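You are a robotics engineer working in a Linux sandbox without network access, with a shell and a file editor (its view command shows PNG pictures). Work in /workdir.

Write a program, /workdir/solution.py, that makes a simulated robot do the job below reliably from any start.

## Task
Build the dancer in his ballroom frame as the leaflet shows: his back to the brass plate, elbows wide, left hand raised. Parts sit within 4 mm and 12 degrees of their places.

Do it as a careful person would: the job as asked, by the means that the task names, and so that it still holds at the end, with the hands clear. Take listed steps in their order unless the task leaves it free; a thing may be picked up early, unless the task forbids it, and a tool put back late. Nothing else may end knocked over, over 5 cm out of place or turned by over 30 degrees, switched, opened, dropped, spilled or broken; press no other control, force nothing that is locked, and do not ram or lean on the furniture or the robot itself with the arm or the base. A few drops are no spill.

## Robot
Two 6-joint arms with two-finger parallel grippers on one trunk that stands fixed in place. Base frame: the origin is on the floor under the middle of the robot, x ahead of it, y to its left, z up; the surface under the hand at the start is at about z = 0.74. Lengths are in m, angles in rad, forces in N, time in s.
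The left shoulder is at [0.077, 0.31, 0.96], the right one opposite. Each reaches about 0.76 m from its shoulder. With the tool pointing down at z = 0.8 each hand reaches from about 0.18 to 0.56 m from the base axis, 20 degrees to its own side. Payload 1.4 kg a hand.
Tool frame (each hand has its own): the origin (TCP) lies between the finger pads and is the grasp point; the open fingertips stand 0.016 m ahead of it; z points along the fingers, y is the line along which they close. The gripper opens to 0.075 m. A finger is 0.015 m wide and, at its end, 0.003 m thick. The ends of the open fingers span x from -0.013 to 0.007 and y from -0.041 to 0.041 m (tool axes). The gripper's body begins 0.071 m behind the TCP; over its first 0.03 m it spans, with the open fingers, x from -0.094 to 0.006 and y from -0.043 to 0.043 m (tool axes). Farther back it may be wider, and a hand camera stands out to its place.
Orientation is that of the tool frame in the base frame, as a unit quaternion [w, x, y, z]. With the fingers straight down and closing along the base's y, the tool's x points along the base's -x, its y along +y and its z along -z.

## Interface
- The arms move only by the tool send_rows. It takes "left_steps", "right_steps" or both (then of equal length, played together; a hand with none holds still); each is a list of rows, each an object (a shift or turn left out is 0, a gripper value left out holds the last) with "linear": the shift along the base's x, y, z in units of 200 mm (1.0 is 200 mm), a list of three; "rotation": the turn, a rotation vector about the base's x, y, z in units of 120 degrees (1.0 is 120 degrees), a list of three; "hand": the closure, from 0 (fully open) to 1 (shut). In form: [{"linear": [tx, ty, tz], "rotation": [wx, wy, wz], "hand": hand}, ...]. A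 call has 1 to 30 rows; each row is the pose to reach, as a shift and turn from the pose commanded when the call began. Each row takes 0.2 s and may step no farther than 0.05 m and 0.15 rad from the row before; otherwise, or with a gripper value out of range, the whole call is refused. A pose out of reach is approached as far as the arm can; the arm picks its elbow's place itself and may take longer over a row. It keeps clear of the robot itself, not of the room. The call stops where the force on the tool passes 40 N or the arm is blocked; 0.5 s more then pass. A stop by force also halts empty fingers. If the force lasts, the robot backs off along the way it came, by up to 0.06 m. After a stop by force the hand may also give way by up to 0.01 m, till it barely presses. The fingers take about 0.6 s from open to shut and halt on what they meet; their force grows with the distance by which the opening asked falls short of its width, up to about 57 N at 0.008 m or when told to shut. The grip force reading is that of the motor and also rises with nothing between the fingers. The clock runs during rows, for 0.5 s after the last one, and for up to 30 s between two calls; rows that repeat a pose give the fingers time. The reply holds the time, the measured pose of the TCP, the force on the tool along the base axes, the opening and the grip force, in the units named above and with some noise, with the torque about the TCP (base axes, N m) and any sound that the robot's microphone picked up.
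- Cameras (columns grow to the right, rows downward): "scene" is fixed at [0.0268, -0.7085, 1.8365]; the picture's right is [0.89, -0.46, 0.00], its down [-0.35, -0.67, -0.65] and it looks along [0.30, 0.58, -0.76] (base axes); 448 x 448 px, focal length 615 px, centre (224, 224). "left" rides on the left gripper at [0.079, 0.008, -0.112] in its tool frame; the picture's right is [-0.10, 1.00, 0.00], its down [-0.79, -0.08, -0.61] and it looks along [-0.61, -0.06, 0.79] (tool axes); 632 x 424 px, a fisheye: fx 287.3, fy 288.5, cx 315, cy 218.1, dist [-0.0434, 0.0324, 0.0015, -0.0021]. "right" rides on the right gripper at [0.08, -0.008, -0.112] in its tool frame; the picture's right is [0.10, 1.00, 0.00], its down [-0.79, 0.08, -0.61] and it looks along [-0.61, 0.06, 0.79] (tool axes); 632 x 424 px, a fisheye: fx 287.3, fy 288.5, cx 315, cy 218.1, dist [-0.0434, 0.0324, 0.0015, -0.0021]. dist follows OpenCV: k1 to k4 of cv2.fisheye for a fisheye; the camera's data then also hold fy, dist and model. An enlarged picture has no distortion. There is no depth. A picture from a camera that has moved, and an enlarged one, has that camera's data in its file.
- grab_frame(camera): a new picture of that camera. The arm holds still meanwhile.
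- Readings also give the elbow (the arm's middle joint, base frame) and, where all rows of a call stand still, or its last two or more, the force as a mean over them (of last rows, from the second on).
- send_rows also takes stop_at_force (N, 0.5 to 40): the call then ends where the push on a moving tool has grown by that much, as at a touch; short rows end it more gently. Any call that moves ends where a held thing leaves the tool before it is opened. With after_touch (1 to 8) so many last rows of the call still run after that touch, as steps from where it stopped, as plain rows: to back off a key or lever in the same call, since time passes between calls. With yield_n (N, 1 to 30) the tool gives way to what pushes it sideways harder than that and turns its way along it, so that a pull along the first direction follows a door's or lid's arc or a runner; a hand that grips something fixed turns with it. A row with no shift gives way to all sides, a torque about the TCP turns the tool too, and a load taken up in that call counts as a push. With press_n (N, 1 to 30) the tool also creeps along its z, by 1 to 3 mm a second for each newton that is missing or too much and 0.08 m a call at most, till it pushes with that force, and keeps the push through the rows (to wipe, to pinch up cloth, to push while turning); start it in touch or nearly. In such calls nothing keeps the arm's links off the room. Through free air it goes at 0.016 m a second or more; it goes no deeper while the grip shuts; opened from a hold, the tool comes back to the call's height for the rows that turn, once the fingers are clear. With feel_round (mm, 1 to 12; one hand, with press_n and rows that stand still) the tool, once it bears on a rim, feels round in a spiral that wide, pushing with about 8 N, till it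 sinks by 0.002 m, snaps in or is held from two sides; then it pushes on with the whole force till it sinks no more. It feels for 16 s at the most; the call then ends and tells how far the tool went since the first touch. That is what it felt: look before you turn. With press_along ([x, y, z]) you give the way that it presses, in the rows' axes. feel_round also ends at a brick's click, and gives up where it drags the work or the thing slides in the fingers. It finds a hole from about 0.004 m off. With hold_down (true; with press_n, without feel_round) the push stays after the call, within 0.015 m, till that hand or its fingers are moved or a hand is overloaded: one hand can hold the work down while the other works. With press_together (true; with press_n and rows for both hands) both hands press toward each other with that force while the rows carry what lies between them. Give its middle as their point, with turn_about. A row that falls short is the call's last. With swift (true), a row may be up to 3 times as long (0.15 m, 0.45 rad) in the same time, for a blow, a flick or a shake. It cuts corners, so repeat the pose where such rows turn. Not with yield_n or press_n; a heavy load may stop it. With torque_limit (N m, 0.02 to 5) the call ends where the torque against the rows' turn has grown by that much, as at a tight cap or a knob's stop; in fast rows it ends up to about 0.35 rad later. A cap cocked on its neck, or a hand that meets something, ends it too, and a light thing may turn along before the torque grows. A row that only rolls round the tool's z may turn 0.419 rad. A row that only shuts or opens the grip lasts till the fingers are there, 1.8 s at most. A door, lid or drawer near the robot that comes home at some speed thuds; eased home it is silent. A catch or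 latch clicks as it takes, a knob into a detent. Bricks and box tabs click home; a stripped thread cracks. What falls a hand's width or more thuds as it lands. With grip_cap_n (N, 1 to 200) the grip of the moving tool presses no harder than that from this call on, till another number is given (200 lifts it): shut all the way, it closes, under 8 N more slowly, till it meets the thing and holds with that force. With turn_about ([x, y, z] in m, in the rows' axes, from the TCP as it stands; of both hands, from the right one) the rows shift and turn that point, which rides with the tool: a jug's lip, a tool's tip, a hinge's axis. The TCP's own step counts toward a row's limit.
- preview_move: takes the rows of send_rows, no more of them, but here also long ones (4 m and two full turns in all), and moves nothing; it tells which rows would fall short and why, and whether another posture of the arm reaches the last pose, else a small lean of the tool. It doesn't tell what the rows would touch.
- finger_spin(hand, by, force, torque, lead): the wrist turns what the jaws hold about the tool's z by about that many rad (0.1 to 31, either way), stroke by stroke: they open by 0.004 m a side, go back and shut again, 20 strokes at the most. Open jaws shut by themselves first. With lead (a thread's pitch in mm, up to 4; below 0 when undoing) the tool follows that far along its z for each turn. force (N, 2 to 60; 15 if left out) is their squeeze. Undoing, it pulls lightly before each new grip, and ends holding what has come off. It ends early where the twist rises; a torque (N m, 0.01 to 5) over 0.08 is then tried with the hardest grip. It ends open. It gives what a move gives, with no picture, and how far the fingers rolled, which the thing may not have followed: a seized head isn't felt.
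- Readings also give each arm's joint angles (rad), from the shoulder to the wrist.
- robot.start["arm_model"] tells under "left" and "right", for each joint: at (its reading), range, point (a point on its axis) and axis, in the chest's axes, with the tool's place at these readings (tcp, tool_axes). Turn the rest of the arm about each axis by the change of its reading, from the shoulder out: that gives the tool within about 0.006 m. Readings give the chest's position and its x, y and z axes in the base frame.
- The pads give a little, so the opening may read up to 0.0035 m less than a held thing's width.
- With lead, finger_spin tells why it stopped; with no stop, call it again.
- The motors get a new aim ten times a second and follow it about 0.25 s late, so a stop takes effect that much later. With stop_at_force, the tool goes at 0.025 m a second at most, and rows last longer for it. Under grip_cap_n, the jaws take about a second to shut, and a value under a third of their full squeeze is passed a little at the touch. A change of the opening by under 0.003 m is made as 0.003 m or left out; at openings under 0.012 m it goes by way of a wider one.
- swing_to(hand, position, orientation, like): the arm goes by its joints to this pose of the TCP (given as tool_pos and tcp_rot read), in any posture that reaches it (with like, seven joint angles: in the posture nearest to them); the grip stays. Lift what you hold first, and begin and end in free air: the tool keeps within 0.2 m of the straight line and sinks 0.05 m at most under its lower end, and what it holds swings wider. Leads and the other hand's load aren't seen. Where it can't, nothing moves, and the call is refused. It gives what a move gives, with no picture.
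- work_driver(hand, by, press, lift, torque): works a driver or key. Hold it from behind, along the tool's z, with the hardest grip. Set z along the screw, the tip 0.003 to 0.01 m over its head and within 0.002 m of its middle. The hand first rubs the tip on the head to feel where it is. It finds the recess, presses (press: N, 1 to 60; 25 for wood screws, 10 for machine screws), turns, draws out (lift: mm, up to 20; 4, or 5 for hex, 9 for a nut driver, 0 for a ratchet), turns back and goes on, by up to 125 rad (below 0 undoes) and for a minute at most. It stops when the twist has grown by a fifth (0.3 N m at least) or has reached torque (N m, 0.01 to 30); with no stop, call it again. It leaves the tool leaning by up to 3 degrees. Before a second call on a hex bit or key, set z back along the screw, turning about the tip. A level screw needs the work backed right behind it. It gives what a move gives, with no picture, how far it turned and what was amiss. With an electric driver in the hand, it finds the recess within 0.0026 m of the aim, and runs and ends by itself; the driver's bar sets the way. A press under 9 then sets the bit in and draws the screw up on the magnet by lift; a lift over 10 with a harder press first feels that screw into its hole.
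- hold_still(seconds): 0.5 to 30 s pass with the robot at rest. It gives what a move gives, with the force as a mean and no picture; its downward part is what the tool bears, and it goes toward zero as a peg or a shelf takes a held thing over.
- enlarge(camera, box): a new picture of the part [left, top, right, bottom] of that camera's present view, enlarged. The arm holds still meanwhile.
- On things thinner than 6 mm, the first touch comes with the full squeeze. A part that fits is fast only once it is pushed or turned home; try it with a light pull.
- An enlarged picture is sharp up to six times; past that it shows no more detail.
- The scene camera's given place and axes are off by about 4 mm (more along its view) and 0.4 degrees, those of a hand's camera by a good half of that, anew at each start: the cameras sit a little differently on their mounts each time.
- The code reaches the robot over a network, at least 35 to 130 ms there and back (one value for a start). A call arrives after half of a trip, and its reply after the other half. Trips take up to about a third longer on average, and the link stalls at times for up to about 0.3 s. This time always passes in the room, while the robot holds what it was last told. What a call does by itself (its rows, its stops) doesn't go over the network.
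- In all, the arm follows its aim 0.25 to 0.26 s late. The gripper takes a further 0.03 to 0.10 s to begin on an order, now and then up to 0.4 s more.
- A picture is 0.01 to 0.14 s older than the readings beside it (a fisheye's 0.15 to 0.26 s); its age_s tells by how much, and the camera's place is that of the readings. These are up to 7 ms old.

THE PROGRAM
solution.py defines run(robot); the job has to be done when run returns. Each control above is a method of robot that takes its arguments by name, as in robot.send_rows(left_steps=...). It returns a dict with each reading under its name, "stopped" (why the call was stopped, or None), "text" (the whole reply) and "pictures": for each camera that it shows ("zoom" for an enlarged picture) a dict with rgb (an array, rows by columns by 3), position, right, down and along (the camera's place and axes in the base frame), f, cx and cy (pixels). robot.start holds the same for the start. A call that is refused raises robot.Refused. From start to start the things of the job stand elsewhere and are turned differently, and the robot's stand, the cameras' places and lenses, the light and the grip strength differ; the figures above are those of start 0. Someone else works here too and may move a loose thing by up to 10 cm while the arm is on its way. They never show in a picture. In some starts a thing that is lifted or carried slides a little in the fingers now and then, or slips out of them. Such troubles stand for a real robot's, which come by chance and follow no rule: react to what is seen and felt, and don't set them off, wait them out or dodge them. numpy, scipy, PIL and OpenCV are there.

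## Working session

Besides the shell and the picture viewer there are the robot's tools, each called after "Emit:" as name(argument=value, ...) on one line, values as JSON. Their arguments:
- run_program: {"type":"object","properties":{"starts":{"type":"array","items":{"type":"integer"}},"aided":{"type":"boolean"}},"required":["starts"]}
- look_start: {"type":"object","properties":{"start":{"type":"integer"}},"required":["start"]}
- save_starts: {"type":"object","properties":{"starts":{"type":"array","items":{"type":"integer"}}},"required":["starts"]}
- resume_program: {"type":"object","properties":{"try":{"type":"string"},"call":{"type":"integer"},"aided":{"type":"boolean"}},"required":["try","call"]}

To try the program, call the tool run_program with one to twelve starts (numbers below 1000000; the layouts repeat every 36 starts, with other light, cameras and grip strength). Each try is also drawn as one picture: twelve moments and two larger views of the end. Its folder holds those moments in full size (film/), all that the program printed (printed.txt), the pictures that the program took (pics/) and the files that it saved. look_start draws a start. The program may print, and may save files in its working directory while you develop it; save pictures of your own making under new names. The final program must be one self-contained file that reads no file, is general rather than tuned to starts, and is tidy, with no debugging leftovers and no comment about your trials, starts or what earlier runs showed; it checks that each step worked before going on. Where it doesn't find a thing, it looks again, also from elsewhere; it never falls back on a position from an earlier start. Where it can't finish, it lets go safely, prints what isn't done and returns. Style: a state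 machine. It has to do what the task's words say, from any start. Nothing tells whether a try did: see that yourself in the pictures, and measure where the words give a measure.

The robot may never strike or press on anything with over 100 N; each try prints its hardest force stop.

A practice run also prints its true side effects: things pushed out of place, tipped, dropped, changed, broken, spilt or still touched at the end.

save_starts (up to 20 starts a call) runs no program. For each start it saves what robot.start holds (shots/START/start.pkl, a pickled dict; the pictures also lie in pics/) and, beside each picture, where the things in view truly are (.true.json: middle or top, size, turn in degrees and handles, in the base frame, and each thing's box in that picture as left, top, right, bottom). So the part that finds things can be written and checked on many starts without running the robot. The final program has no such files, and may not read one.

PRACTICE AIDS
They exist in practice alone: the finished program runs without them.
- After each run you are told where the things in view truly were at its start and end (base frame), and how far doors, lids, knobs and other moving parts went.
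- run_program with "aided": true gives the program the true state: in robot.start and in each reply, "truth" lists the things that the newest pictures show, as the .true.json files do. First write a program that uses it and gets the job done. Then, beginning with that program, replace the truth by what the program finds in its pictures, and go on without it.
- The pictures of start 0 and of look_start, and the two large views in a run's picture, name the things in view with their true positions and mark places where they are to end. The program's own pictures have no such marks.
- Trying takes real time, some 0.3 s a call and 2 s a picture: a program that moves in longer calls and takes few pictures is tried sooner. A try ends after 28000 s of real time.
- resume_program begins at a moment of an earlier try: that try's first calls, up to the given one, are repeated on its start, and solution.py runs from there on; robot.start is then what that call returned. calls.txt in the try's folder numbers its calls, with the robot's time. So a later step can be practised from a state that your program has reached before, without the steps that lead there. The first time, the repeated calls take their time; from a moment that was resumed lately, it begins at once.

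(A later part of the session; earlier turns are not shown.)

Emit:
run_program(starts=[18,19,20,21,22,23,24,25])

```text
start 18: the program ran to its end; ended at 4028 s after 2248 calls; force stops 0; side effects: none; picture: runs/038_start18/film.png
truly, at the start (base frame, m): figure plinth middle [0.274, 0.137, 0.822], turned 96.0 degrees; toy shoe middle [0.208, 0.345, 0.755], turned 174.0 degrees; toy shoe middle [0.216, 0.009, 0.747], turned -85.0 degrees; pelvis block middle [0.452, 0.303, 0.785], turned 135.0 degrees; chest block middle [0.451, -0.059, 0.795], turned -7.0 degrees; waist ring middle [0.225, 0.508, 0.75], turned 131.0 degrees; waist ring middle [0.18, -0.129, 0.752], turned 30.0 degrees; left scapula middle [0.357, 0.328, 0.775], turned -90.0 degrees; right scapula middle [0.357, -0.068, 0.775], turned -90.0 degrees; upper arm middle [0.272, 0.29, 0.757], turned -56.0 degrees; upper arm middle [0.288, -0.077, 0.757], turned -90.0 degrees; raised forearm middle [0.401, 0.41, 0.777], turned -39.0 degrees; level forearm middle [0.329, -0.268, 0.749], turned 78.0 degrees; raised hand middle [0.307, 0.358, 0.766], turned 35.0 degrees; level hand middle [0.398, -0.241, 0.752], turned -73.0 degrees; neck ring middle [0.359, 0.528, 0.745], turned -106.0 degrees
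truly, at the end (base frame, m): figure plinth middle [0.274, 0.137, 0.822], turned 96.0 degrees; toy shoe middle [0.271, 0.119, 0.765], turned 96.0 degrees; toy shoe middle [0.267, 0.152, 0.765], turned 97.0 degrees; pelvis block middle [0.282, 0.137, 0.927], turned 96.0 degrees; chest block middle [0.282, 0.137, 0.988], turned 98.0 degrees; waist ring middle [0.282, 0.138, 0.925], turned -83.0 degrees; waist ring middle [0.282, 0.138, 0.936], turned -83.0 degrees; left scapula middle [0.293, 0.115, 0.972], turned 98.0 degrees; right scapula middle [0.287, 0.162, 0.972], turned 98.0 degrees; upper arm middle [0.267, 0.193, 1.0], turned 113.0 degrees; upper arm middle [0.283, 0.079, 1.0], turned -97.0 degrees; raised forearm middle [0.278, 0.045, 1.029], turned -99.0 degrees; level forearm middle [0.234, 0.211, 0.997], turned -157.0 degrees; raised hand middle [0.273, 0.037, 1.067], turned -100.0 degrees; level hand middle [0.198, 0.195, 0.997], turned -157.0 degrees; neck ring middle [0.282, 0.137, 1.015], turned -172.0 degrees
left shoe: seated
right shoe: seated
left shin: seated
right shin: seated
left thigh: seated
right thigh: seated
pelvis: seated
lower waist ring: seated
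upper waist ring: the left arm stopped short: stopped in row 6 (left hand): the held thing left the tool; the commanded pose is now the measured one
upper waist ring: the fingers missed the part
upper waist ring: the fingers missed the part
upper waist ring: the part is not where it was
upper waist ring: the fingers missed the part
upper waist ring: the part is not where it was
upper waist ring: seated
chest: seated
left scapula: seated
right scapula: seated
left upper arm: seated
right upper arm: seated
raised forearm: seated
level forearm: seated
raised hand: seated
level hand: the part is not where it was
level hand: the right arm stopped short: out of reach, or held back
level hand: the right arm stopped short: out of reach, or held back
level hand: the right arm stopped short: out of reach, or held back
level hand: the right arm stopped short: out of reach, or held back
level hand: the right arm stopped short: out of reach, or held back
level hand: seated
neck ring: seated
head: seated
The dancer is built.

start 19: the program ran to its end; ended at 3597 s after 2048 calls; force stops 0; side effects: none; picture: runs/038_start19/film.png
truly, at the start (base frame, m): figure plinth middle [0.461, 0.207, 0.822], turned 94.0 degrees; toy shoe middle [0.276, 0.522, 0.752], turned -162.0 degrees; toy shoe middle [0.316, 0.023, 0.755], turned -152.0 degrees; pelvis block middle [0.588, 0.379, 0.783], turned 153.0 degrees; chest block middle [0.54, -0.025, 0.795], turned -90.0 degrees; waist ring middle [0.42, 0.579, 0.745], turned -36.0 degrees; waist ring middle [0.282, -0.063, 0.753], turned -9.0 degrees; left scapula middle [0.457, 0.378, 0.775], turned -90.0 degrees; right scapula middle [0.461, 0.034, 0.75], turned -93.0 degrees; upper arm middle [0.388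, 0.392, 0.757], turned 90.0 degrees; upper arm middle [0.388, -0.027, 0.757], turned -90.0 degrees; raised forearm middle [0.433, 0.427, 0.777], turned 156.0 degrees; level forearm middle [0.398, -0.2, 0.752], turned 86.0 degrees; raised hand middle [0.344, 0.581, 0.758], turned -40.0 degrees; level hand middle [0.31, -0.208, 0.751], turned -138.0 degrees; neck ring middle [0.488, 0.554, 0.745], turned -11.0 degrees
truly, at the end (base frame, m): figure plinth middle [0.461, 0.207, 0.822], turned 94.0 degrees; toy shoe middle [0.454, 0.223, 0.765], turned 96.0 degrees; toy shoe middle [0.457, 0.19, 0.765], turned 94.0 degrees; pelvis block middle [0.469, 0.207, 0.927], turned 94.0 degrees; chest block middle [0.469, 0.207, 0.988], turned 93.0 degrees; waist ring middle [0.469, 0.207, 0.936], turned -86.0 degrees; waist ring middle [0.468, 0.207, 0.925], turned 93.0 degrees; left scapula middle [0.478, 0.184, 0.972], turned 92.0 degrees; right scapula middle [0.475, 0.231, 0.972], turned 92.0 degrees; upper arm middle [0.458, 0.264, 1.0], turned 108.0 degrees; upper arm middle [0.465, 0.149, 1.0], turned -102.0 degrees; raised forearm middle [0.458, 0.115, 1.029], turned -102.0 degrees; level forearm middle [0.426, 0.284, 0.998], turned -162.0 degrees; raised hand middle [0.452, 0.106, 1.067], turned -103.0 degrees; level hand middle [0.389, 0.271, 0.998], turned -161.0 degrees; neck ring middle [0.468, 0.207, 1.015], turned -88.0 degrees
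left shoe: the left arm stopped short: stopped in row 6 (left hand): the held thing left the tool; the commanded pose is now the measured one
left shoe: seated
right shoe: seated
left shin: seated
right shin: seated
left thigh: seated
right thigh: seated
pelvis: seated
lower waist ring: seated
upper waist ring: seated
chest: seated
left scapula: seated
right scapula: seated
left upper arm: seated
right upper arm: seated
raised forearm: the part is not where it was
raised forearm: seated
level forearm: seated
raised hand: seated
level hand: seated
neck ring: seated
head: seated
The dancer is built.

start 20: the program ran to its end; ended at 2812 s after 1516 calls; force stops 0; side effects: none; picture: runs/038_start20/film.png
truly, at the start (base frame, m): figure plinth middle [0.356, 0.143, 0.822], turned -92.0 degrees; toy shoe middle [0.178, 0.343, 0.753], turned -80.0 degrees; toy shoe middle [0.218, 0.034, 0.751], turned -82.0 degrees; pelvis block middle [0.462, 0.542, 0.785], turned -107.0 degrees; chest block middle [0.44, -0.025, 0.795], turned -90.0 degrees; waist ring middle [0.195, 0.477, 0.753], turned -10.0 degrees; waist ring middle [0.202, -0.096, 0.753], turned 173.0 degrees; left scapula middle [0.425, 0.262, 0.746], turned -87.0 degrees; right scapula middle [0.357, -0.018, 0.775], turned -90.0 degrees; upper arm middle [0.282, 0.398, 0.757], turned -112.0 degrees; upper arm middle [0.288, -0.027, 0.757], turned -90.0 degrees; raised forearm middle [0.244, 0.561, 0.769], turned -140.0 degrees; level forearm middle [0.406, -0.148, 0.757], turned -178.0 degrees; raised hand middle [0.384, 0.439, 0.766], turned 68.0 degrees; level hand middle [0.307, -0.137, 0.759], turned -174.0 degrees; neck ring middle [0.337, 0.521, 0.753], turned -172.0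 degrees
truly, at the end (base frame, m): figure plinth middle [0.356, 0.143, 0.822], turned -92.0 degrees; toy shoe middle [0.363, 0.16, 0.765], turned -93.0 degrees; toy shoe middle [0.361, 0.127, 0.765], turned -92.0 degrees; pelvis block middle [0.349, 0.144, 0.927], turned 88.0 degrees; chest block middle [0.349, 0.144, 0.988], turned -93.0 degrees; waist ring middle [0.349, 0.144, 0.936], turned 88.0 degrees; waist ring middle [0.349, 0.144, 0.925], turned -92.0 degrees; left scapula middle [0.342, 0.168, 0.972], turned -93.0 degrees; right scapula middle [0.34, 0.12, 0.972], turned -92.0 degrees; upper arm middle [0.359, 0.201, 1.0], turned 72.0 degrees; upper arm middle [0.354, 0.086, 1.0], turned -78.0 degrees; raised forearm middle [0.369, 0.233, 1.029], turned 70.0 degrees; level forearm middle [0.383, 0.063, 0.998], turned 12.0 degrees; raised hand middle [0.375, 0.24, 1.067], turned 69.0 degrees; level hand middle [0.421, 0.071, 0.998], turned 12.0 degrees; neck ring middle [0.349, 0.144, 1.015], turned 177.0 degrees
left shoe: seated
right shoe: seated
left shin: seated
right shin: seated
left thigh: seated
right thigh: seated
pelvis: seated
lower waist ring: seated
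upper waist ring: seated
chest: seated
left scapula: seated
right scapula: seated
left upper arm: seated
right upper arm: seated
raised forearm: seated
level forearm: seated
raised hand: seated
level hand: seated
neck ring: seated
head: seated
The dancer is built.

start 21: the program ran to its end; ended at 4169 s after 2413 calls; force stops 0; side effects: none; picture: runs/038_start21/film.png
truly, at the start (base frame, m): figure plinth middle [0.417, 0.132, 0.822], turned -136.0 degrees; toy shoe middle [0.231, 0.277, 0.752], turned -163.0 degrees; toy shoe middle [0.239, -0.043, 0.755], turned -121.0 degrees; pelvis block middle [0.542, 0.292, 0.782], turned -157.0 degrees; chest block middle [0.541, -0.084, 0.792], turned -25.0 degrees; waist ring middle [0.26, 0.504, 0.751], turned 44.0 degrees; waist ring middle [0.218, -0.269, 0.745], turned -96.0 degrees; left scapula middle [0.407, 0.326, 0.775], turned -91.0 degrees; right scapula middle [0.407, -0.068, 0.775], turned -90.0 degrees; upper arm middle [0.339, 0.342, 0.757], turned 89.0 degrees; upper arm middle [0.328, -0.035, 0.757], turned 6.0 degrees; raised forearm middle [0.376, 0.49, 0.777], turned -18.0 degrees; level forearm middle [0.459, -0.205, 0.757], turned 109.0 degrees; raised hand middle [0.3, 0.384, 0.766], turned 173.0 degrees; level hand middle [0.363, -0.279, 0.751], turned 121.0 degrees; neck ring middle [0.29, 0.438, 0.753], turned -107.0 degrees
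truly, at the end (base frame, m): figure plinth middle [0.487, 0.115, 0.822], turned -141.0 degrees; toy shoe middle [0.503, 0.121, 0.765], turned -141.0 degrees; toy shoe middle [0.477, 0.1, 0.765], turned -141.0 degrees; pelvis block middle [0.482, 0.121, 0.927], turned -141.0 degrees; chest block middle [0.482, 0.121, 0.988], turned -140.0 degrees; waist ring middle [0.482, 0.121, 0.936], turned -140.0 degrees; waist ring middle [0.482, 0.121, 0.925], turned 41.0 degrees; left scapula middle [0.495, 0.142, 0.972], turned -139.0 degrees; right scapula middle [0.459, 0.112, 0.972], turned -140.0 degrees; upper arm middle [0.531, 0.153, 1.0], turned 25.0 degrees; upper arm middle [0.443, 0.078, 1.0], turned -125.0 degrees; raised forearm middle [0.562, 0.168, 1.029], turned 25.0 degrees; level forearm middle [0.446, 0.041, 0.998], turned -35.0 degrees; raised hand middle [0.573, 0.169, 1.067], turned 25.0 degrees; level hand middle [0.478, 0.019, 0.998], turned -35.0 degrees; neck ring middle [0.482, 0.121, 1.015], turned 130.0 degrees
left shoe: the fingers missed the part
left shoe: the part is not where it was
left shoe: the fingers missed the part
left shoe: the fingers missed the part
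left shoe: the part is not where it was
left shoe: seated
right shoe: seated
left shin: seated
right shin: seated
left thigh: seated
right thigh: seated
pelvis: seated
lower waist ring: seated
upper waist ring: the fingers missed the part
upper waist ring: the part is not where it was
upper waist ring: seated
chest: seated
left scapula: seated
right scapula: seated
left upper arm: seated
right upper arm: seated
raised forearm: seated
level forearm: seated
raised hand: seated
level hand: seated
neck ring: seated
head: seated
The dancer is built.

start 22: the program ran to its end; ended at 2859 s after 1569 calls; force stops 0; side effects: none; picture: runs/038_start22/film.png
truly, at the start (base frame, m): figure plinth middle [0.405, 0.151, 0.822], turned 137.0 degrees; toy shoe middle [0.277, 0.424, 0.752], turned 158.0 degrees; toy shoe middle [0.334, 0.003, 0.755], turned -146.0 degrees; pelvis block middle [0.571, 0.395, 0.785], turned 135.0 degrees; chest block middle [0.591, -0.013, 0.792], turned 159.0 degrees; waist ring middle [0.327, 0.581, 0.745], turned 68.0 degrees; waist ring middle [0.347, -0.103, 0.753], turned -25.0 degrees; left scapula middle [0.373, 0.324, 0.763], turned 107.0 degrees; right scapula middle [0.457, -0.018, 0.775], turned -90.0 degrees; upper arm middle [0.486, 0.285, 0.749], turned -4.0 degrees; upper arm middle [0.388, -0.027, 0.757], turned -90.0 degrees; raised forearm middle [0.374, 0.449, 0.777], turned 23.0 degrees; level forearm middle [0.271, -0.088, 0.749], turned -109.0 degrees; raised hand middle [0.461, 0.428, 0.766], turned -16.0 degrees; level hand middle [0.367, -0.164, 0.759], turned -7.0 degrees; neck ring middle [0.513, 0.588, 0.745], turned -164.0 degrees
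truly, at the end (base frame, m): figure plinth middle [0.405, 0.151, 0.822], turned 137.0 degrees; toy shoe middle [0.389, 0.159, 0.765], turned 137.0 degrees; toy shoe middle [0.414, 0.136, 0.765], turned 136.0 degrees; pelvis block middle [0.41, 0.157, 0.927], turned 137.0 degrees; chest block middle [0.41, 0.157, 0.988], turned 136.0 degrees; waist ring middle [0.41, 0.157, 0.925], turned -43.0 degrees; waist ring middle [0.411, 0.157, 0.936], turned -44.0 degrees; left scapula middle [0.433, 0.146, 0.972], turned 137.0 degrees; right scapula middle [0.399, 0.179, 0.972], turned 136.0 degrees; upper arm middle [0.447, 0.112, 1.0], turned -59.0 degrees; upper arm middle [0.364, 0.191, 1.0], turned 151.0 degrees; raised forearm middle [0.465, 0.082, 1.029], turned -59.0 degrees; level forearm middle [0.327, 0.184, 0.998], turned -119.0 degrees; raised hand middle [0.467, 0.072, 1.067], turned -59.0 degrees; level hand middle [0.308, 0.15, 0.998], turned -119.0 degrees; neck ring middle [0.41, 0.157, 1.015], turned 137.0 degrees
left shoe: seated
right shoe: seated
left shin: seated
right shin: seated
left thigh: seated
right thigh: seated
pelvis: seated
lower waist ring: seated
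upper waist ring: seated
chest: seated
left scapula: seated
right scapula: seated
left upper arm: seated
right upper arm: seated
raised forearm: seated
level forearm: seated
raised hand: seated
level hand: seated
neck ring: seated
head: seated
The dancer is built.

start 23: the program ran to its end; ended at 2068 s after 1246 calls; force stops 0; side effects: fig waist1 is still touched; picture: runs/038_start23/film.png
truly, at the start (base frame, m): figure plinth middle [0.489, 0.152, 0.822], turned 163.0 degrees; toy shoe middle [0.337, 0.431, 0.755], turned -176.0 degrees; toy shoe middle [0.348, -0.014, 0.755], turned 28.0 degrees; pelvis block middle [0.641, 0.463, 0.782], turned -128.0 degrees; chest block middle [0.695, 0.001, 0.761], turned -79.0 degrees; waist ring middle [0.557, 0.426, 0.753], turned -81.0 degrees; waist ring middle [0.595, -0.127, 0.753], turned -166.0 degrees; left scapula middle [0.548, 0.283, 0.758], turned -114.0 degrees; right scapula middle [0.569, -0.012, 0.754], turned -86.0 degrees; upper arm middle [0.476, 0.281, 0.749], turned 23.0 degrees; upper arm middle [0.444, -0.022, 0.757], turned 56.0 degrees; raised forearm middle [0.427, 0.583, 0.749], turned 25.0 degrees; level forearm middle [0.383, -0.098, 0.757], turned -154.0 degrees; raised hand middle [0.41, 0.501, 0.766], turned -67.0 degrees; level hand middle [0.429, -0.21, 0.751], turned 145.0 degrees; neck ring middle [0.347, 0.57, 0.745], turned -179.0 degrees
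truly, at the end (base frame, m): figure plinth middle [0.489, 0.152, 0.822], turned 163.0 degrees; toy shoe middle [0.503, 0.142, 0.765], turned 161.0 degrees; toy shoe middle [0.473, 0.151, 0.765], turned 165.0 degrees; pelvis block middle [0.492, 0.159, 0.927], turned 163.0 degrees; chest block middle [0.695, 0.001, 0.761], turned -79.0 degrees; waist ring middle [0.492, 0.159, 0.925], turned -17.0 degrees; waist ring middle [0.254, 0.455, 1.077], turned 39.0 degrees; left scapula middle [0.548, 0.283, 0.758], turned -114.0 degrees; right scapula middle [0.568, -0.012, 0.754], turned -86.0 degrees; upper arm middle [0.476, 0.281, 0.749], turned 23.0 degrees; upper arm middle [0.444, -0.022, 0.757], turned 56.0 degrees; raised forearm middle [0.427, 0.583, 0.749], turned 25.0 degrees; level forearm middle [0.383, -0.098, 0.757], turned -154.0 degrees; raised hand middle [0.41, 0.501, 0.766], turned -67.0 degrees; level hand middle [0.429, -0.21, 0.751], turned 145.0 degrees; neck ring middle [0.347, 0.57, 0.745], turned -179.0 degrees
left shoe: seated
right shoe: seated
left shin: seated
right shin: seated
left thigh: seated
right thigh: seated
pelvis: seated
lower waist ring: the left arm stopped short: stopped in row 1 (left hand): the held thing left the tool; the commanded pose is now the measured one
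lower waist ring: the left arm stopped short: stopped in row 7 (left hand): the held thing left the tool; the commanded pose is now the measured one
lower waist ring: seated
upper waist ring: the left arm stopped short: stopped in row 1 (right hand): the held thing left the tool; the commanded pose is now the measured one
upper waist ring: no hand can take the part
upper waist ring: no hand can take the part
upper waist ring: no hand can take the part
upper waist ring: no hand can take the part
upper waist ring: no hand can take the part
upper waist ring: no hand can take the part
upper waist ring: no hand can take the part
upper waist ring: no hand can take the part
upper waist ring: no hand can take the part
upper waist ring: no hand can take the part
upper waist ring: no hand can take the part
upper waist ring: no hand can take the part
upper waist ring: no hand can take the part
upper waist ring: no hand can take the part
upper waist ring: no hand can take the part
Not done: upper waist ring, chest, left scapula, right scapula, left upper arm, right upper arm, raised forearm, level forearm, raised hand, level hand, neck ring, head

start 24: the program ran to its end; ended at 2952 s after 1592 calls; force stops 0; side effects: none; picture: runs/038_start24/film.png
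truly, at the start (base frame, m): figure plinth middle [0.401, 0.19, 0.822], turned -50.0 degrees; toy shoe middle [0.276, 0.506, 0.751], turned -179.0 degrees; toy shoe middle [0.286, 0.007, 0.755], turned -52.0 degrees; pelvis block middle [0.577, 0.318, 0.781], turned -23.0 degrees; chest block middle [0.54, -0.025, 0.795], turned -90.0 degrees; waist ring middle [0.346, 0.461, 0.753], turned -84.0 degrees; waist ring middle [0.591, -0.156, 0.749], turned -89.0 degrees; left scapula middle [0.499, 0.404, 0.754], turned 17.0 degrees; right scapula middle [0.457, -0.017, 0.775], turned -90.0 degrees; upper arm middle [0.388, 0.393, 0.757], turned 90.0 degrees; upper arm middle [0.388, -0.027, 0.757], turned -90.0 degrees; raised forearm middle [0.493, 0.469, 0.777], turned -109.0 degrees; level forearm middle [0.453, -0.2, 0.749], turned -19.0 degrees; raised hand middle [0.455, 0.587, 0.758], turned 40.0 degrees; level hand middle [0.271, -0.142, 0.747], turned 93.0 degrees; neck ring middle [0.443, 0.426, 0.753], turned -101.0 degrees
truly, at the end (base frame, m): figure plinth middle [0.401, 0.19, 0.822], turned -50.0 degrees; toy shoe middle [0.416, 0.181, 0.765], turned -50.0 degrees; toy shoe middle [0.394, 0.206, 0.765], turned -50.0 degrees; pelvis block middle [0.395, 0.185, 0.927], turned -49.0 degrees; chest block middle [0.395, 0.185, 0.988], turned -48.0 degrees; waist ring middle [0.395, 0.185, 0.936], turned 131.0 degrees; waist ring middle [0.395, 0.185, 0.925], turned -49.0 degrees; left scapula middle [0.373, 0.197, 0.972], turned -48.0 degrees; right scapula middle [0.405, 0.162, 0.972], turned -48.0 degrees; upper arm middle [0.362, 0.233, 1.0], turned 117.0 degrees; upper arm middle [0.439, 0.147, 1.0], turned -33.0 degrees; raised forearm middle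 [0.346, 0.264, 1.029], turned 117.0 degrees; level forearm middle [0.476, 0.151, 0.998], turned 57.0 degrees; raised hand middle [0.345, 0.274, 1.067], turned 117.0 degrees; level hand middle [0.498, 0.184, 0.998], turned 57.0 degrees; neck ring middle [0.395, 0.185, 1.015], turned -138.0 degrees
left shoe: seated
right shoe: the fingers missed the part
right shoe: seated
left shin: seated
right shin: seated
left thigh: seated
right thigh: seated
pelvis: seated
lower waist ring: seated
upper waist ring: seated
chest: seated
left scapula: seated
right scapula: seated
left upper arm: seated
right upper arm: seated
raised forearm: seated
level forearm: seated
raised hand: seated
level hand: seated
neck ring: seated
head: seated
The dancer is built.

start 25: the program ran to its end; ended at 3203 s after 1680 calls; force stops 0; side effects: none; picture: runs/038_start25/film.png
truly, at the start (base frame, m): figure plinth middle [0.413, 0.157, 0.822], turned 41.0 degrees; toy shoe middle [0.371, 0.37, 0.755], turned -90.0 degrees; toy shoe middle [0.345, 0.004, 0.755], turned 176.0 degrees; pelvis block middle [0.607, 0.279, 0.757], turned 17.0 degrees; chest block middle [0.59, -0.025, 0.795], turned -90.0 degrees; waist ring middle [0.45, 0.565, 0.75], turned 57.0 degrees; waist ring middle [0.368, -0.202, 0.75], turned 86.0 degrees; left scapula middle [0.548, 0.272, 0.746], turned -122.0 degrees; right scapula middle [0.507, -0.018, 0.775], turned -90.0 degrees; upper arm middle [0.409, 0.307, 0.749], turned 160.0 degrees; upper arm middle [0.438, -0.027, 0.757], turned -90.0 degrees; raised forearm middle [0.538, 0.45, 0.777], turned -37.0 degrees; level forearm middle [0.319, -0.076, 0.749], turned 79.0 degrees; raised hand middle [0.353, 0.542, 0.766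], turned 64.0 degrees; level hand middle [0.53, -0.199, 0.751], turned 22.0 degrees; neck ring middle [0.529, 0.535, 0.753], turned 119.0 degrees
truly, at the end (base frame, m): figure plinth middle [0.41, 0.158, 0.822], turned 43.0 degrees; toy shoe middle [0.395, 0.151, 0.765], turned 43.0 degrees; toy shoe middle [0.419, 0.173, 0.765], turned 42.0 degrees; pelvis block middle [0.415, 0.152, 0.927], turned 43.0 degrees; chest block middle [0.415, 0.152, 0.988], turned 44.0 degrees; waist ring middle [0.415, 0.152, 0.936], turned 44.0 degrees; waist ring middle [0.415, 0.152, 0.925], turned -136.0 degrees; left scapula middle [0.404, 0.13, 0.972], turned 44.0 degrees; right scapula middle [0.438, 0.163, 0.972], turned 43.0 degrees; upper arm middle [0.369, 0.118, 1.0], turned -151.0 degrees; upper arm middle [0.452, 0.197, 1.0], turned 59.0 degrees; raised forearm middle [0.338, 0.101, 1.029], turned -151.0 degrees; level forearm middle [0.446, 0.234, 0.998], turned 149.0 degrees; raised hand middle [0.328, 0.099, 1.067], turned -150.0 degrees; level hand middle [0.412, 0.255, 0.998], turned 149.0 degrees; neck ring middle [0.415, 0.152, 1.015], turned 134.0 degrees
left shoe: seated
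right shoe: no free way for the left arm
right shoe: no free way for the left arm
right shoe: seated
left shin: seated
right shin: seated
left thigh: seated
right thigh: seated
pelvis: seated
lower waist ring: seated
upper waist ring: seated
chest: seated
left scapula: seated
right scapula: seated
left upper arm: seated
right upper arm: seated
raised forearm: seated
level forearm: seated
raised hand: seated
level hand: seated
neck ring: seated
head: seated
The dancer is built.
```

```bash
cd /workdir; ls runs/038_start23; grep -n "left the tool" runs/038_start23/calls.txt | cut -c1-250; wc -l runs/038_start23/calls.txt; cat dev/pc.py; cat dev/g_arm.py
```

```text
calls.txt
film
film.png
pics
printed.txt
solution.py
1246 runs/038_start23/calls.txt
"""pc.py RUN call... -> pics/t.png with the program's own pictures at those calls"""
import sys,glob,cv2,numpy as np
def find(run,n):
    L=[l.split() for l in open(f'/workdir/runs/{run}/calls.txt')]
    calls=[int(l[0]) for l in L if l and l[0].isdigit() and l[-1] in('grab_frame','enlarge')]
    fs=[f for f in sorted(glob.glob(f'/workdir/runs/{run}/pics/*.png'),key=lambda f:int(f.split('/')[-1].split('_')[0])) if '/000_' not in f]
    return dict(zip(calls[::-1],fs[::-1]))[n]
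if __name__=='__main__':
    ims=[]
    for a in sys.argv[1:]:
        if 'start' in a: run=a;continue
        f=find(run,int(a));print(f);i=cv2.imread(f);s=min(632/i.shape[1],424/i.shape[0]);i=cv2.resize(i,None,fx=s,fy=s,interpolation=cv2.INTER_AREA)
        i=np.pad(i,((0,424-i.shape[0]),(0,632-i.shape[1]),(0,0)));cv2.putText(i,run[-7:]+' '+a,(3,14),0,0.5,(0,255,255),1);ims.append(i)
    if len(ims)>1 and len(ims)%2: ims.append(ims[0]*0)
    cv2.imwrite('/workdir/pics/t.png',ims[0] if len(ims)==1 else np.vstack([np.hstack(ims[k:k+2]) for k in range(0,len(ims),2)]))
from f_space import *


# ---------------------------------------------------------------- one arm

LIGHT_GRIP, FULL_GRIP = 6, 200    # N


class Setback(Exception):
    """A step didn't work. The job then looks again and plans anew."""


def tool_reading(reply, side):
    w, x, y, z = reply[side + '_tcp_rot']
    return pose(Rotation.from_quat([x, y, z, w]).as_matrix(), reply[side + '_tool_pos'])


class Arm:
    """Moves one arm, and keeps its readings, its camera and what it holds."""
    ROCKING, STIFFNESS = np.array([11, 78, -28, 18, -16, 13]) * 1e-3, np.array([80, 80, 80, 10, 10, 10])    # rad, N m / rad

    def __init__(self, robot, side, belief):
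        self.robot, self.side, self.belief = robot, side, belief
        self.hand, self.mount = Hand(side), Estimate(np.eye(4))
        belief.restart(self.hand, np.diag(Hand.SPREAD ** 2))
        belief.restart(self.mount, np.diag(np.repeat([2 * MM, 0.004], 3) ** 2))
        self.fingers = [Thing('finger', FINGERS[s], np.eye(4), self.hand) for s in (1, -1)]
        self.held, self.other, self.shaken, self.sag = None, None, False, np.zeros(3)
        self.note(robot.start)
        self.aim = self.read
        self.grey = np.array([4.8, 0.04, -0.04], np.float32)    # the table's colour in this camera
        self.lens = Picture(robot.start['pictures'][side])
        self.camera = inverse(self.read) @ self.lens.read

    @property
    def tool(self):
        return self.hand.T

    def outline(self, tool):
        """The shapes, with their poses, that cover the arm and its hand in a tool pose."""
        centres = ball_centres(self.side, solve_joints(self.side, tool))
        return hand_outline(tool, self.opening) + [(RAILS, tool)] + list(zip(BALL_SHAPES, pose(position=centres)))

    def note(self, reply):
        self.opening = reply[self.side + '_opening']
        for s, finger in zip((1, -1), self.fingers):
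            finger.T = jaw(s, self.opening)
        self.read = tool_reading(reply, self.side)
        self.belief.moved(self.hand, solve_joints(self.side, self.read))

    def send(self, aims, opening=None, **options):
        """Plays commanded poses, one a row."""
        for part in np.split(aims, range(30, len(aims), 30)):
            turns = turn_vector(part[:, :3, :3] @ self.aim[:3, :3].T) / (120 * DEG)
            shifts = (part[:, :3, 3] - self.aim[:3, 3]) / 0.2
            grip = {} if opening is None else {'hand': float(np.clip(1 - opening / WIDEST, 0, 1))}
            rows = [dict(linear=shift.tolist(), rotation=rotation.tolist(), **grip) for shift, rotation in zip(shifts, turns)]
            try:
                reply = self.robot.send_rows(**{self.side + '_steps': rows}, **options)
            except self.robot.Refused as refusal:
                raise Setback(f'the {self.side} arm refused a move: {refusal}')
            self.note(reply)
            self.other.note(reply)
            self.aim, self.shaken = part[-1], True
            if reply['stopped'] or 'out of reach' in reply['text'] or gap(self.aim, self.read)[0] > 0.03:
                self.stay(reply)
                raise Setback(f'the {self.side} arm stopped short: {reply["stopped"] or "out of reach, or held back"}')

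    def stay(self, reply):
        """Makes the pose that the arm has got to its commanded one, as a stop does by itself."""
        self.aim = self.read
        if not reply['stopped']:
            with contextlib.suppress(self.robot.Refused):
                self.note(self.robot.swing_to(hand=self.side, position=reply[self.side + '_tool_pos'],
                                              orientation=reply[self.side + '_tcp_rot'], like=reply[self.side + '_joint angles']))

    def rows_to(self, start, end, pace):
        """Poses along a straight line of the joints, which begins and ends gently."""
        fine = forward(self.side, np.linspace(start, end, 30))
        shifts, turns = gap(fine[1:], fine[:-1])
        rows = np.append(0, np.cumsum(np.maximum(shifts / 0.045, turns / 0.14) / pace + 1e-9))
        count = int(rows[-1]) + (3 if rows[-1] > 0.8 else 1)
        k = np.arange(count) + 0.5
        steps = np.minimum(np.minimum(k, count - k) / 2, 1)
        share = np.interp(np.cumsum(steps) / steps.sum() * rows[-1], rows, np.linspace(0, 1, 30))
        return forward(self.side, start + share[:, None] * (end - start))

    def follow(self, route, pace=1.0, opening=None):
        """Goes through joint readings."""
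        route = [solve_joints(self.side, self.aim)] + list(route)
        self.sag *= 0.3
        self.send(np.concatenate([self.rows_to(a, b, pace) for a, b in zip(route, route[1:])]), opening)

    def rock(self, goal, pace, fade, lean=0):
        """Goes straight to a true pose, at a pace per row. The joints are rocked meanwhile by about what their friction
        takes, so that they follow closely and give way softly. lean: what is added to the joints' aims."""
        shift, angle = gap(self.tool, goal)
        count = int(max(shift, 0.12 * angle) / pace) + 1
        rows = np.arange(count + len(fade))
        path = self.hand.joints(shifted(between(self.tool, goal, np.minimum((rows + 1) / count, 1)), self.sag))
        rocking = np.append(np.ones(count), fade) * (-1) ** rows[::-1] * (rows % 30 < 29)
        sizes = self.ROCKING * [1, max(self.hand.loads(path[-1])[1], 0.24), 1, 1, 1, 1]
        self.send(forward(self.side, path + lean + rocking[:, None] * sizes))
        open('glides.txt','a').write(repr((self.side,len(fade),count,*[np.round(v,4).tolist() for v in (self.hand.q,solve_joints(self.side,self.aim)-self.hand.q,self.tool[:3,3]-goal[:3,3],turn_vector(self.tool[:3,:3]@goal[:3,:3].T),self.sag,self.robot.last[self.side+'_ft_force'],self.robot.last[self.side+'_ft_torque'])]))+'\n') #DBG

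    def glide(self, goal, pace=6 * MM, free=True):
        """Goes straight to a true pose. In free air, what is left of the way tells how the arm sags."""
        self.rock(goal, pace, [1, *np.linspace(1, 0.3, 10), 0])
        if free:
            self.sag = np.clip(self.sag + 0.4 * (goal - self.tool)[:3, 3].clip(-2 * MM, 2 * MM), -3.5 * MM, 3.5 * MM)

    def press_down(self, goal, force, farthest):
        """Goes to a true pose while the held part presses straight down with a force; unless something stops it,
        that takes it 5 mm to the farthest distance lower."""
        levers = jacobian(self.side, self.hand.q, self.held.pose[:3, 3])[2]
        give = levers / self.STIFFNESS
        self.rock(goal, 1.5 * MM, [1, 1, 1, 0.6, 0], -give * np.clip(force, *np.array([5 * MM, farthest]) / (levers @ give)))

    def home_in(self, goal, tolerance, pace=6 * MM):
        """Glides through free air till the tool is that near to a pose."""
        for _ in range(4):
            shift, angle = gap(self.tool, goal)
            if max(shift, 0.08 * angle) < tolerance:
                break
            self.glide(goal, pace)

    def grip(self, opening, force=FULL_GRIP):
        self.send(self.aim[None], opening, grip_cap_n=force)

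    def picture(self, data):
        picture = Picture(data)
        picture.chain = [self.hand, Node(self.camera), self.mount, Node(np.eye(4), [0.4 * MM, 0.002])]
        picture.blockers = [(finger.shape, finger.chain) for finger in self.fingers] + [(RAILS, [self.hand])]
        picture.grey = self.grey
        return picture

    def faces(self, point):
        seen = apply(inverse(self.tool @ self.camera), point)
        return bool(seen[2] > 0.6 * np.linalg.norm(seen) and self.lens.contains(self.lens.pixels(seen), 25))

    def settle(self):
        """Waits till the camera, whose pictures come late, has been at rest."""
        if self.shaken or self.other.shaken:
            reply = self.robot.hold_still(seconds=0.5)
            for arm in (self, self.other):
                arm.note(reply)
                arm.shaken = False

    def frame(self):
        self.settle()
        return self.picture(self.robot.grab_frame(camera=self.side)['pictures'][self.side])

    def zoom(self, point, width):
        """An enlarged picture that spans the width around a point of the room."""
        seen = apply(inverse(self.tool @ self.camera @ self.mount.T), point)
        rim = seen + ring(oval(width / 2, width / 2), 0) @ frame(seen, EX).T
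        wanted = rim[:, :2] / rim[:, 2:].clip(0.2 * np.linalg.norm(seen))
        middle = self.lens.pixels(np.append((wanted.min(0) + wanted.max(0)) / 2, 1))
        for half in range(30, 200, 2):
            corners = np.clip(middle + square(half), 0, self.lens.size).astype(int)
            rays = self.lens.rays(corners)
            if np.ptp(rays[:, :2] / rays[:, 2:], axis=0).max() > np.ptp(wanted, axis=0).max() and np.ptp(corners, axis=0).min() > 30:
                break
        self.settle()
        reply = self.robot.enlarge(camera=self.side, box=corners[2].tolist() + corners[0].tolist())
        return self.picture(reply['pictures']['zoom'])
```

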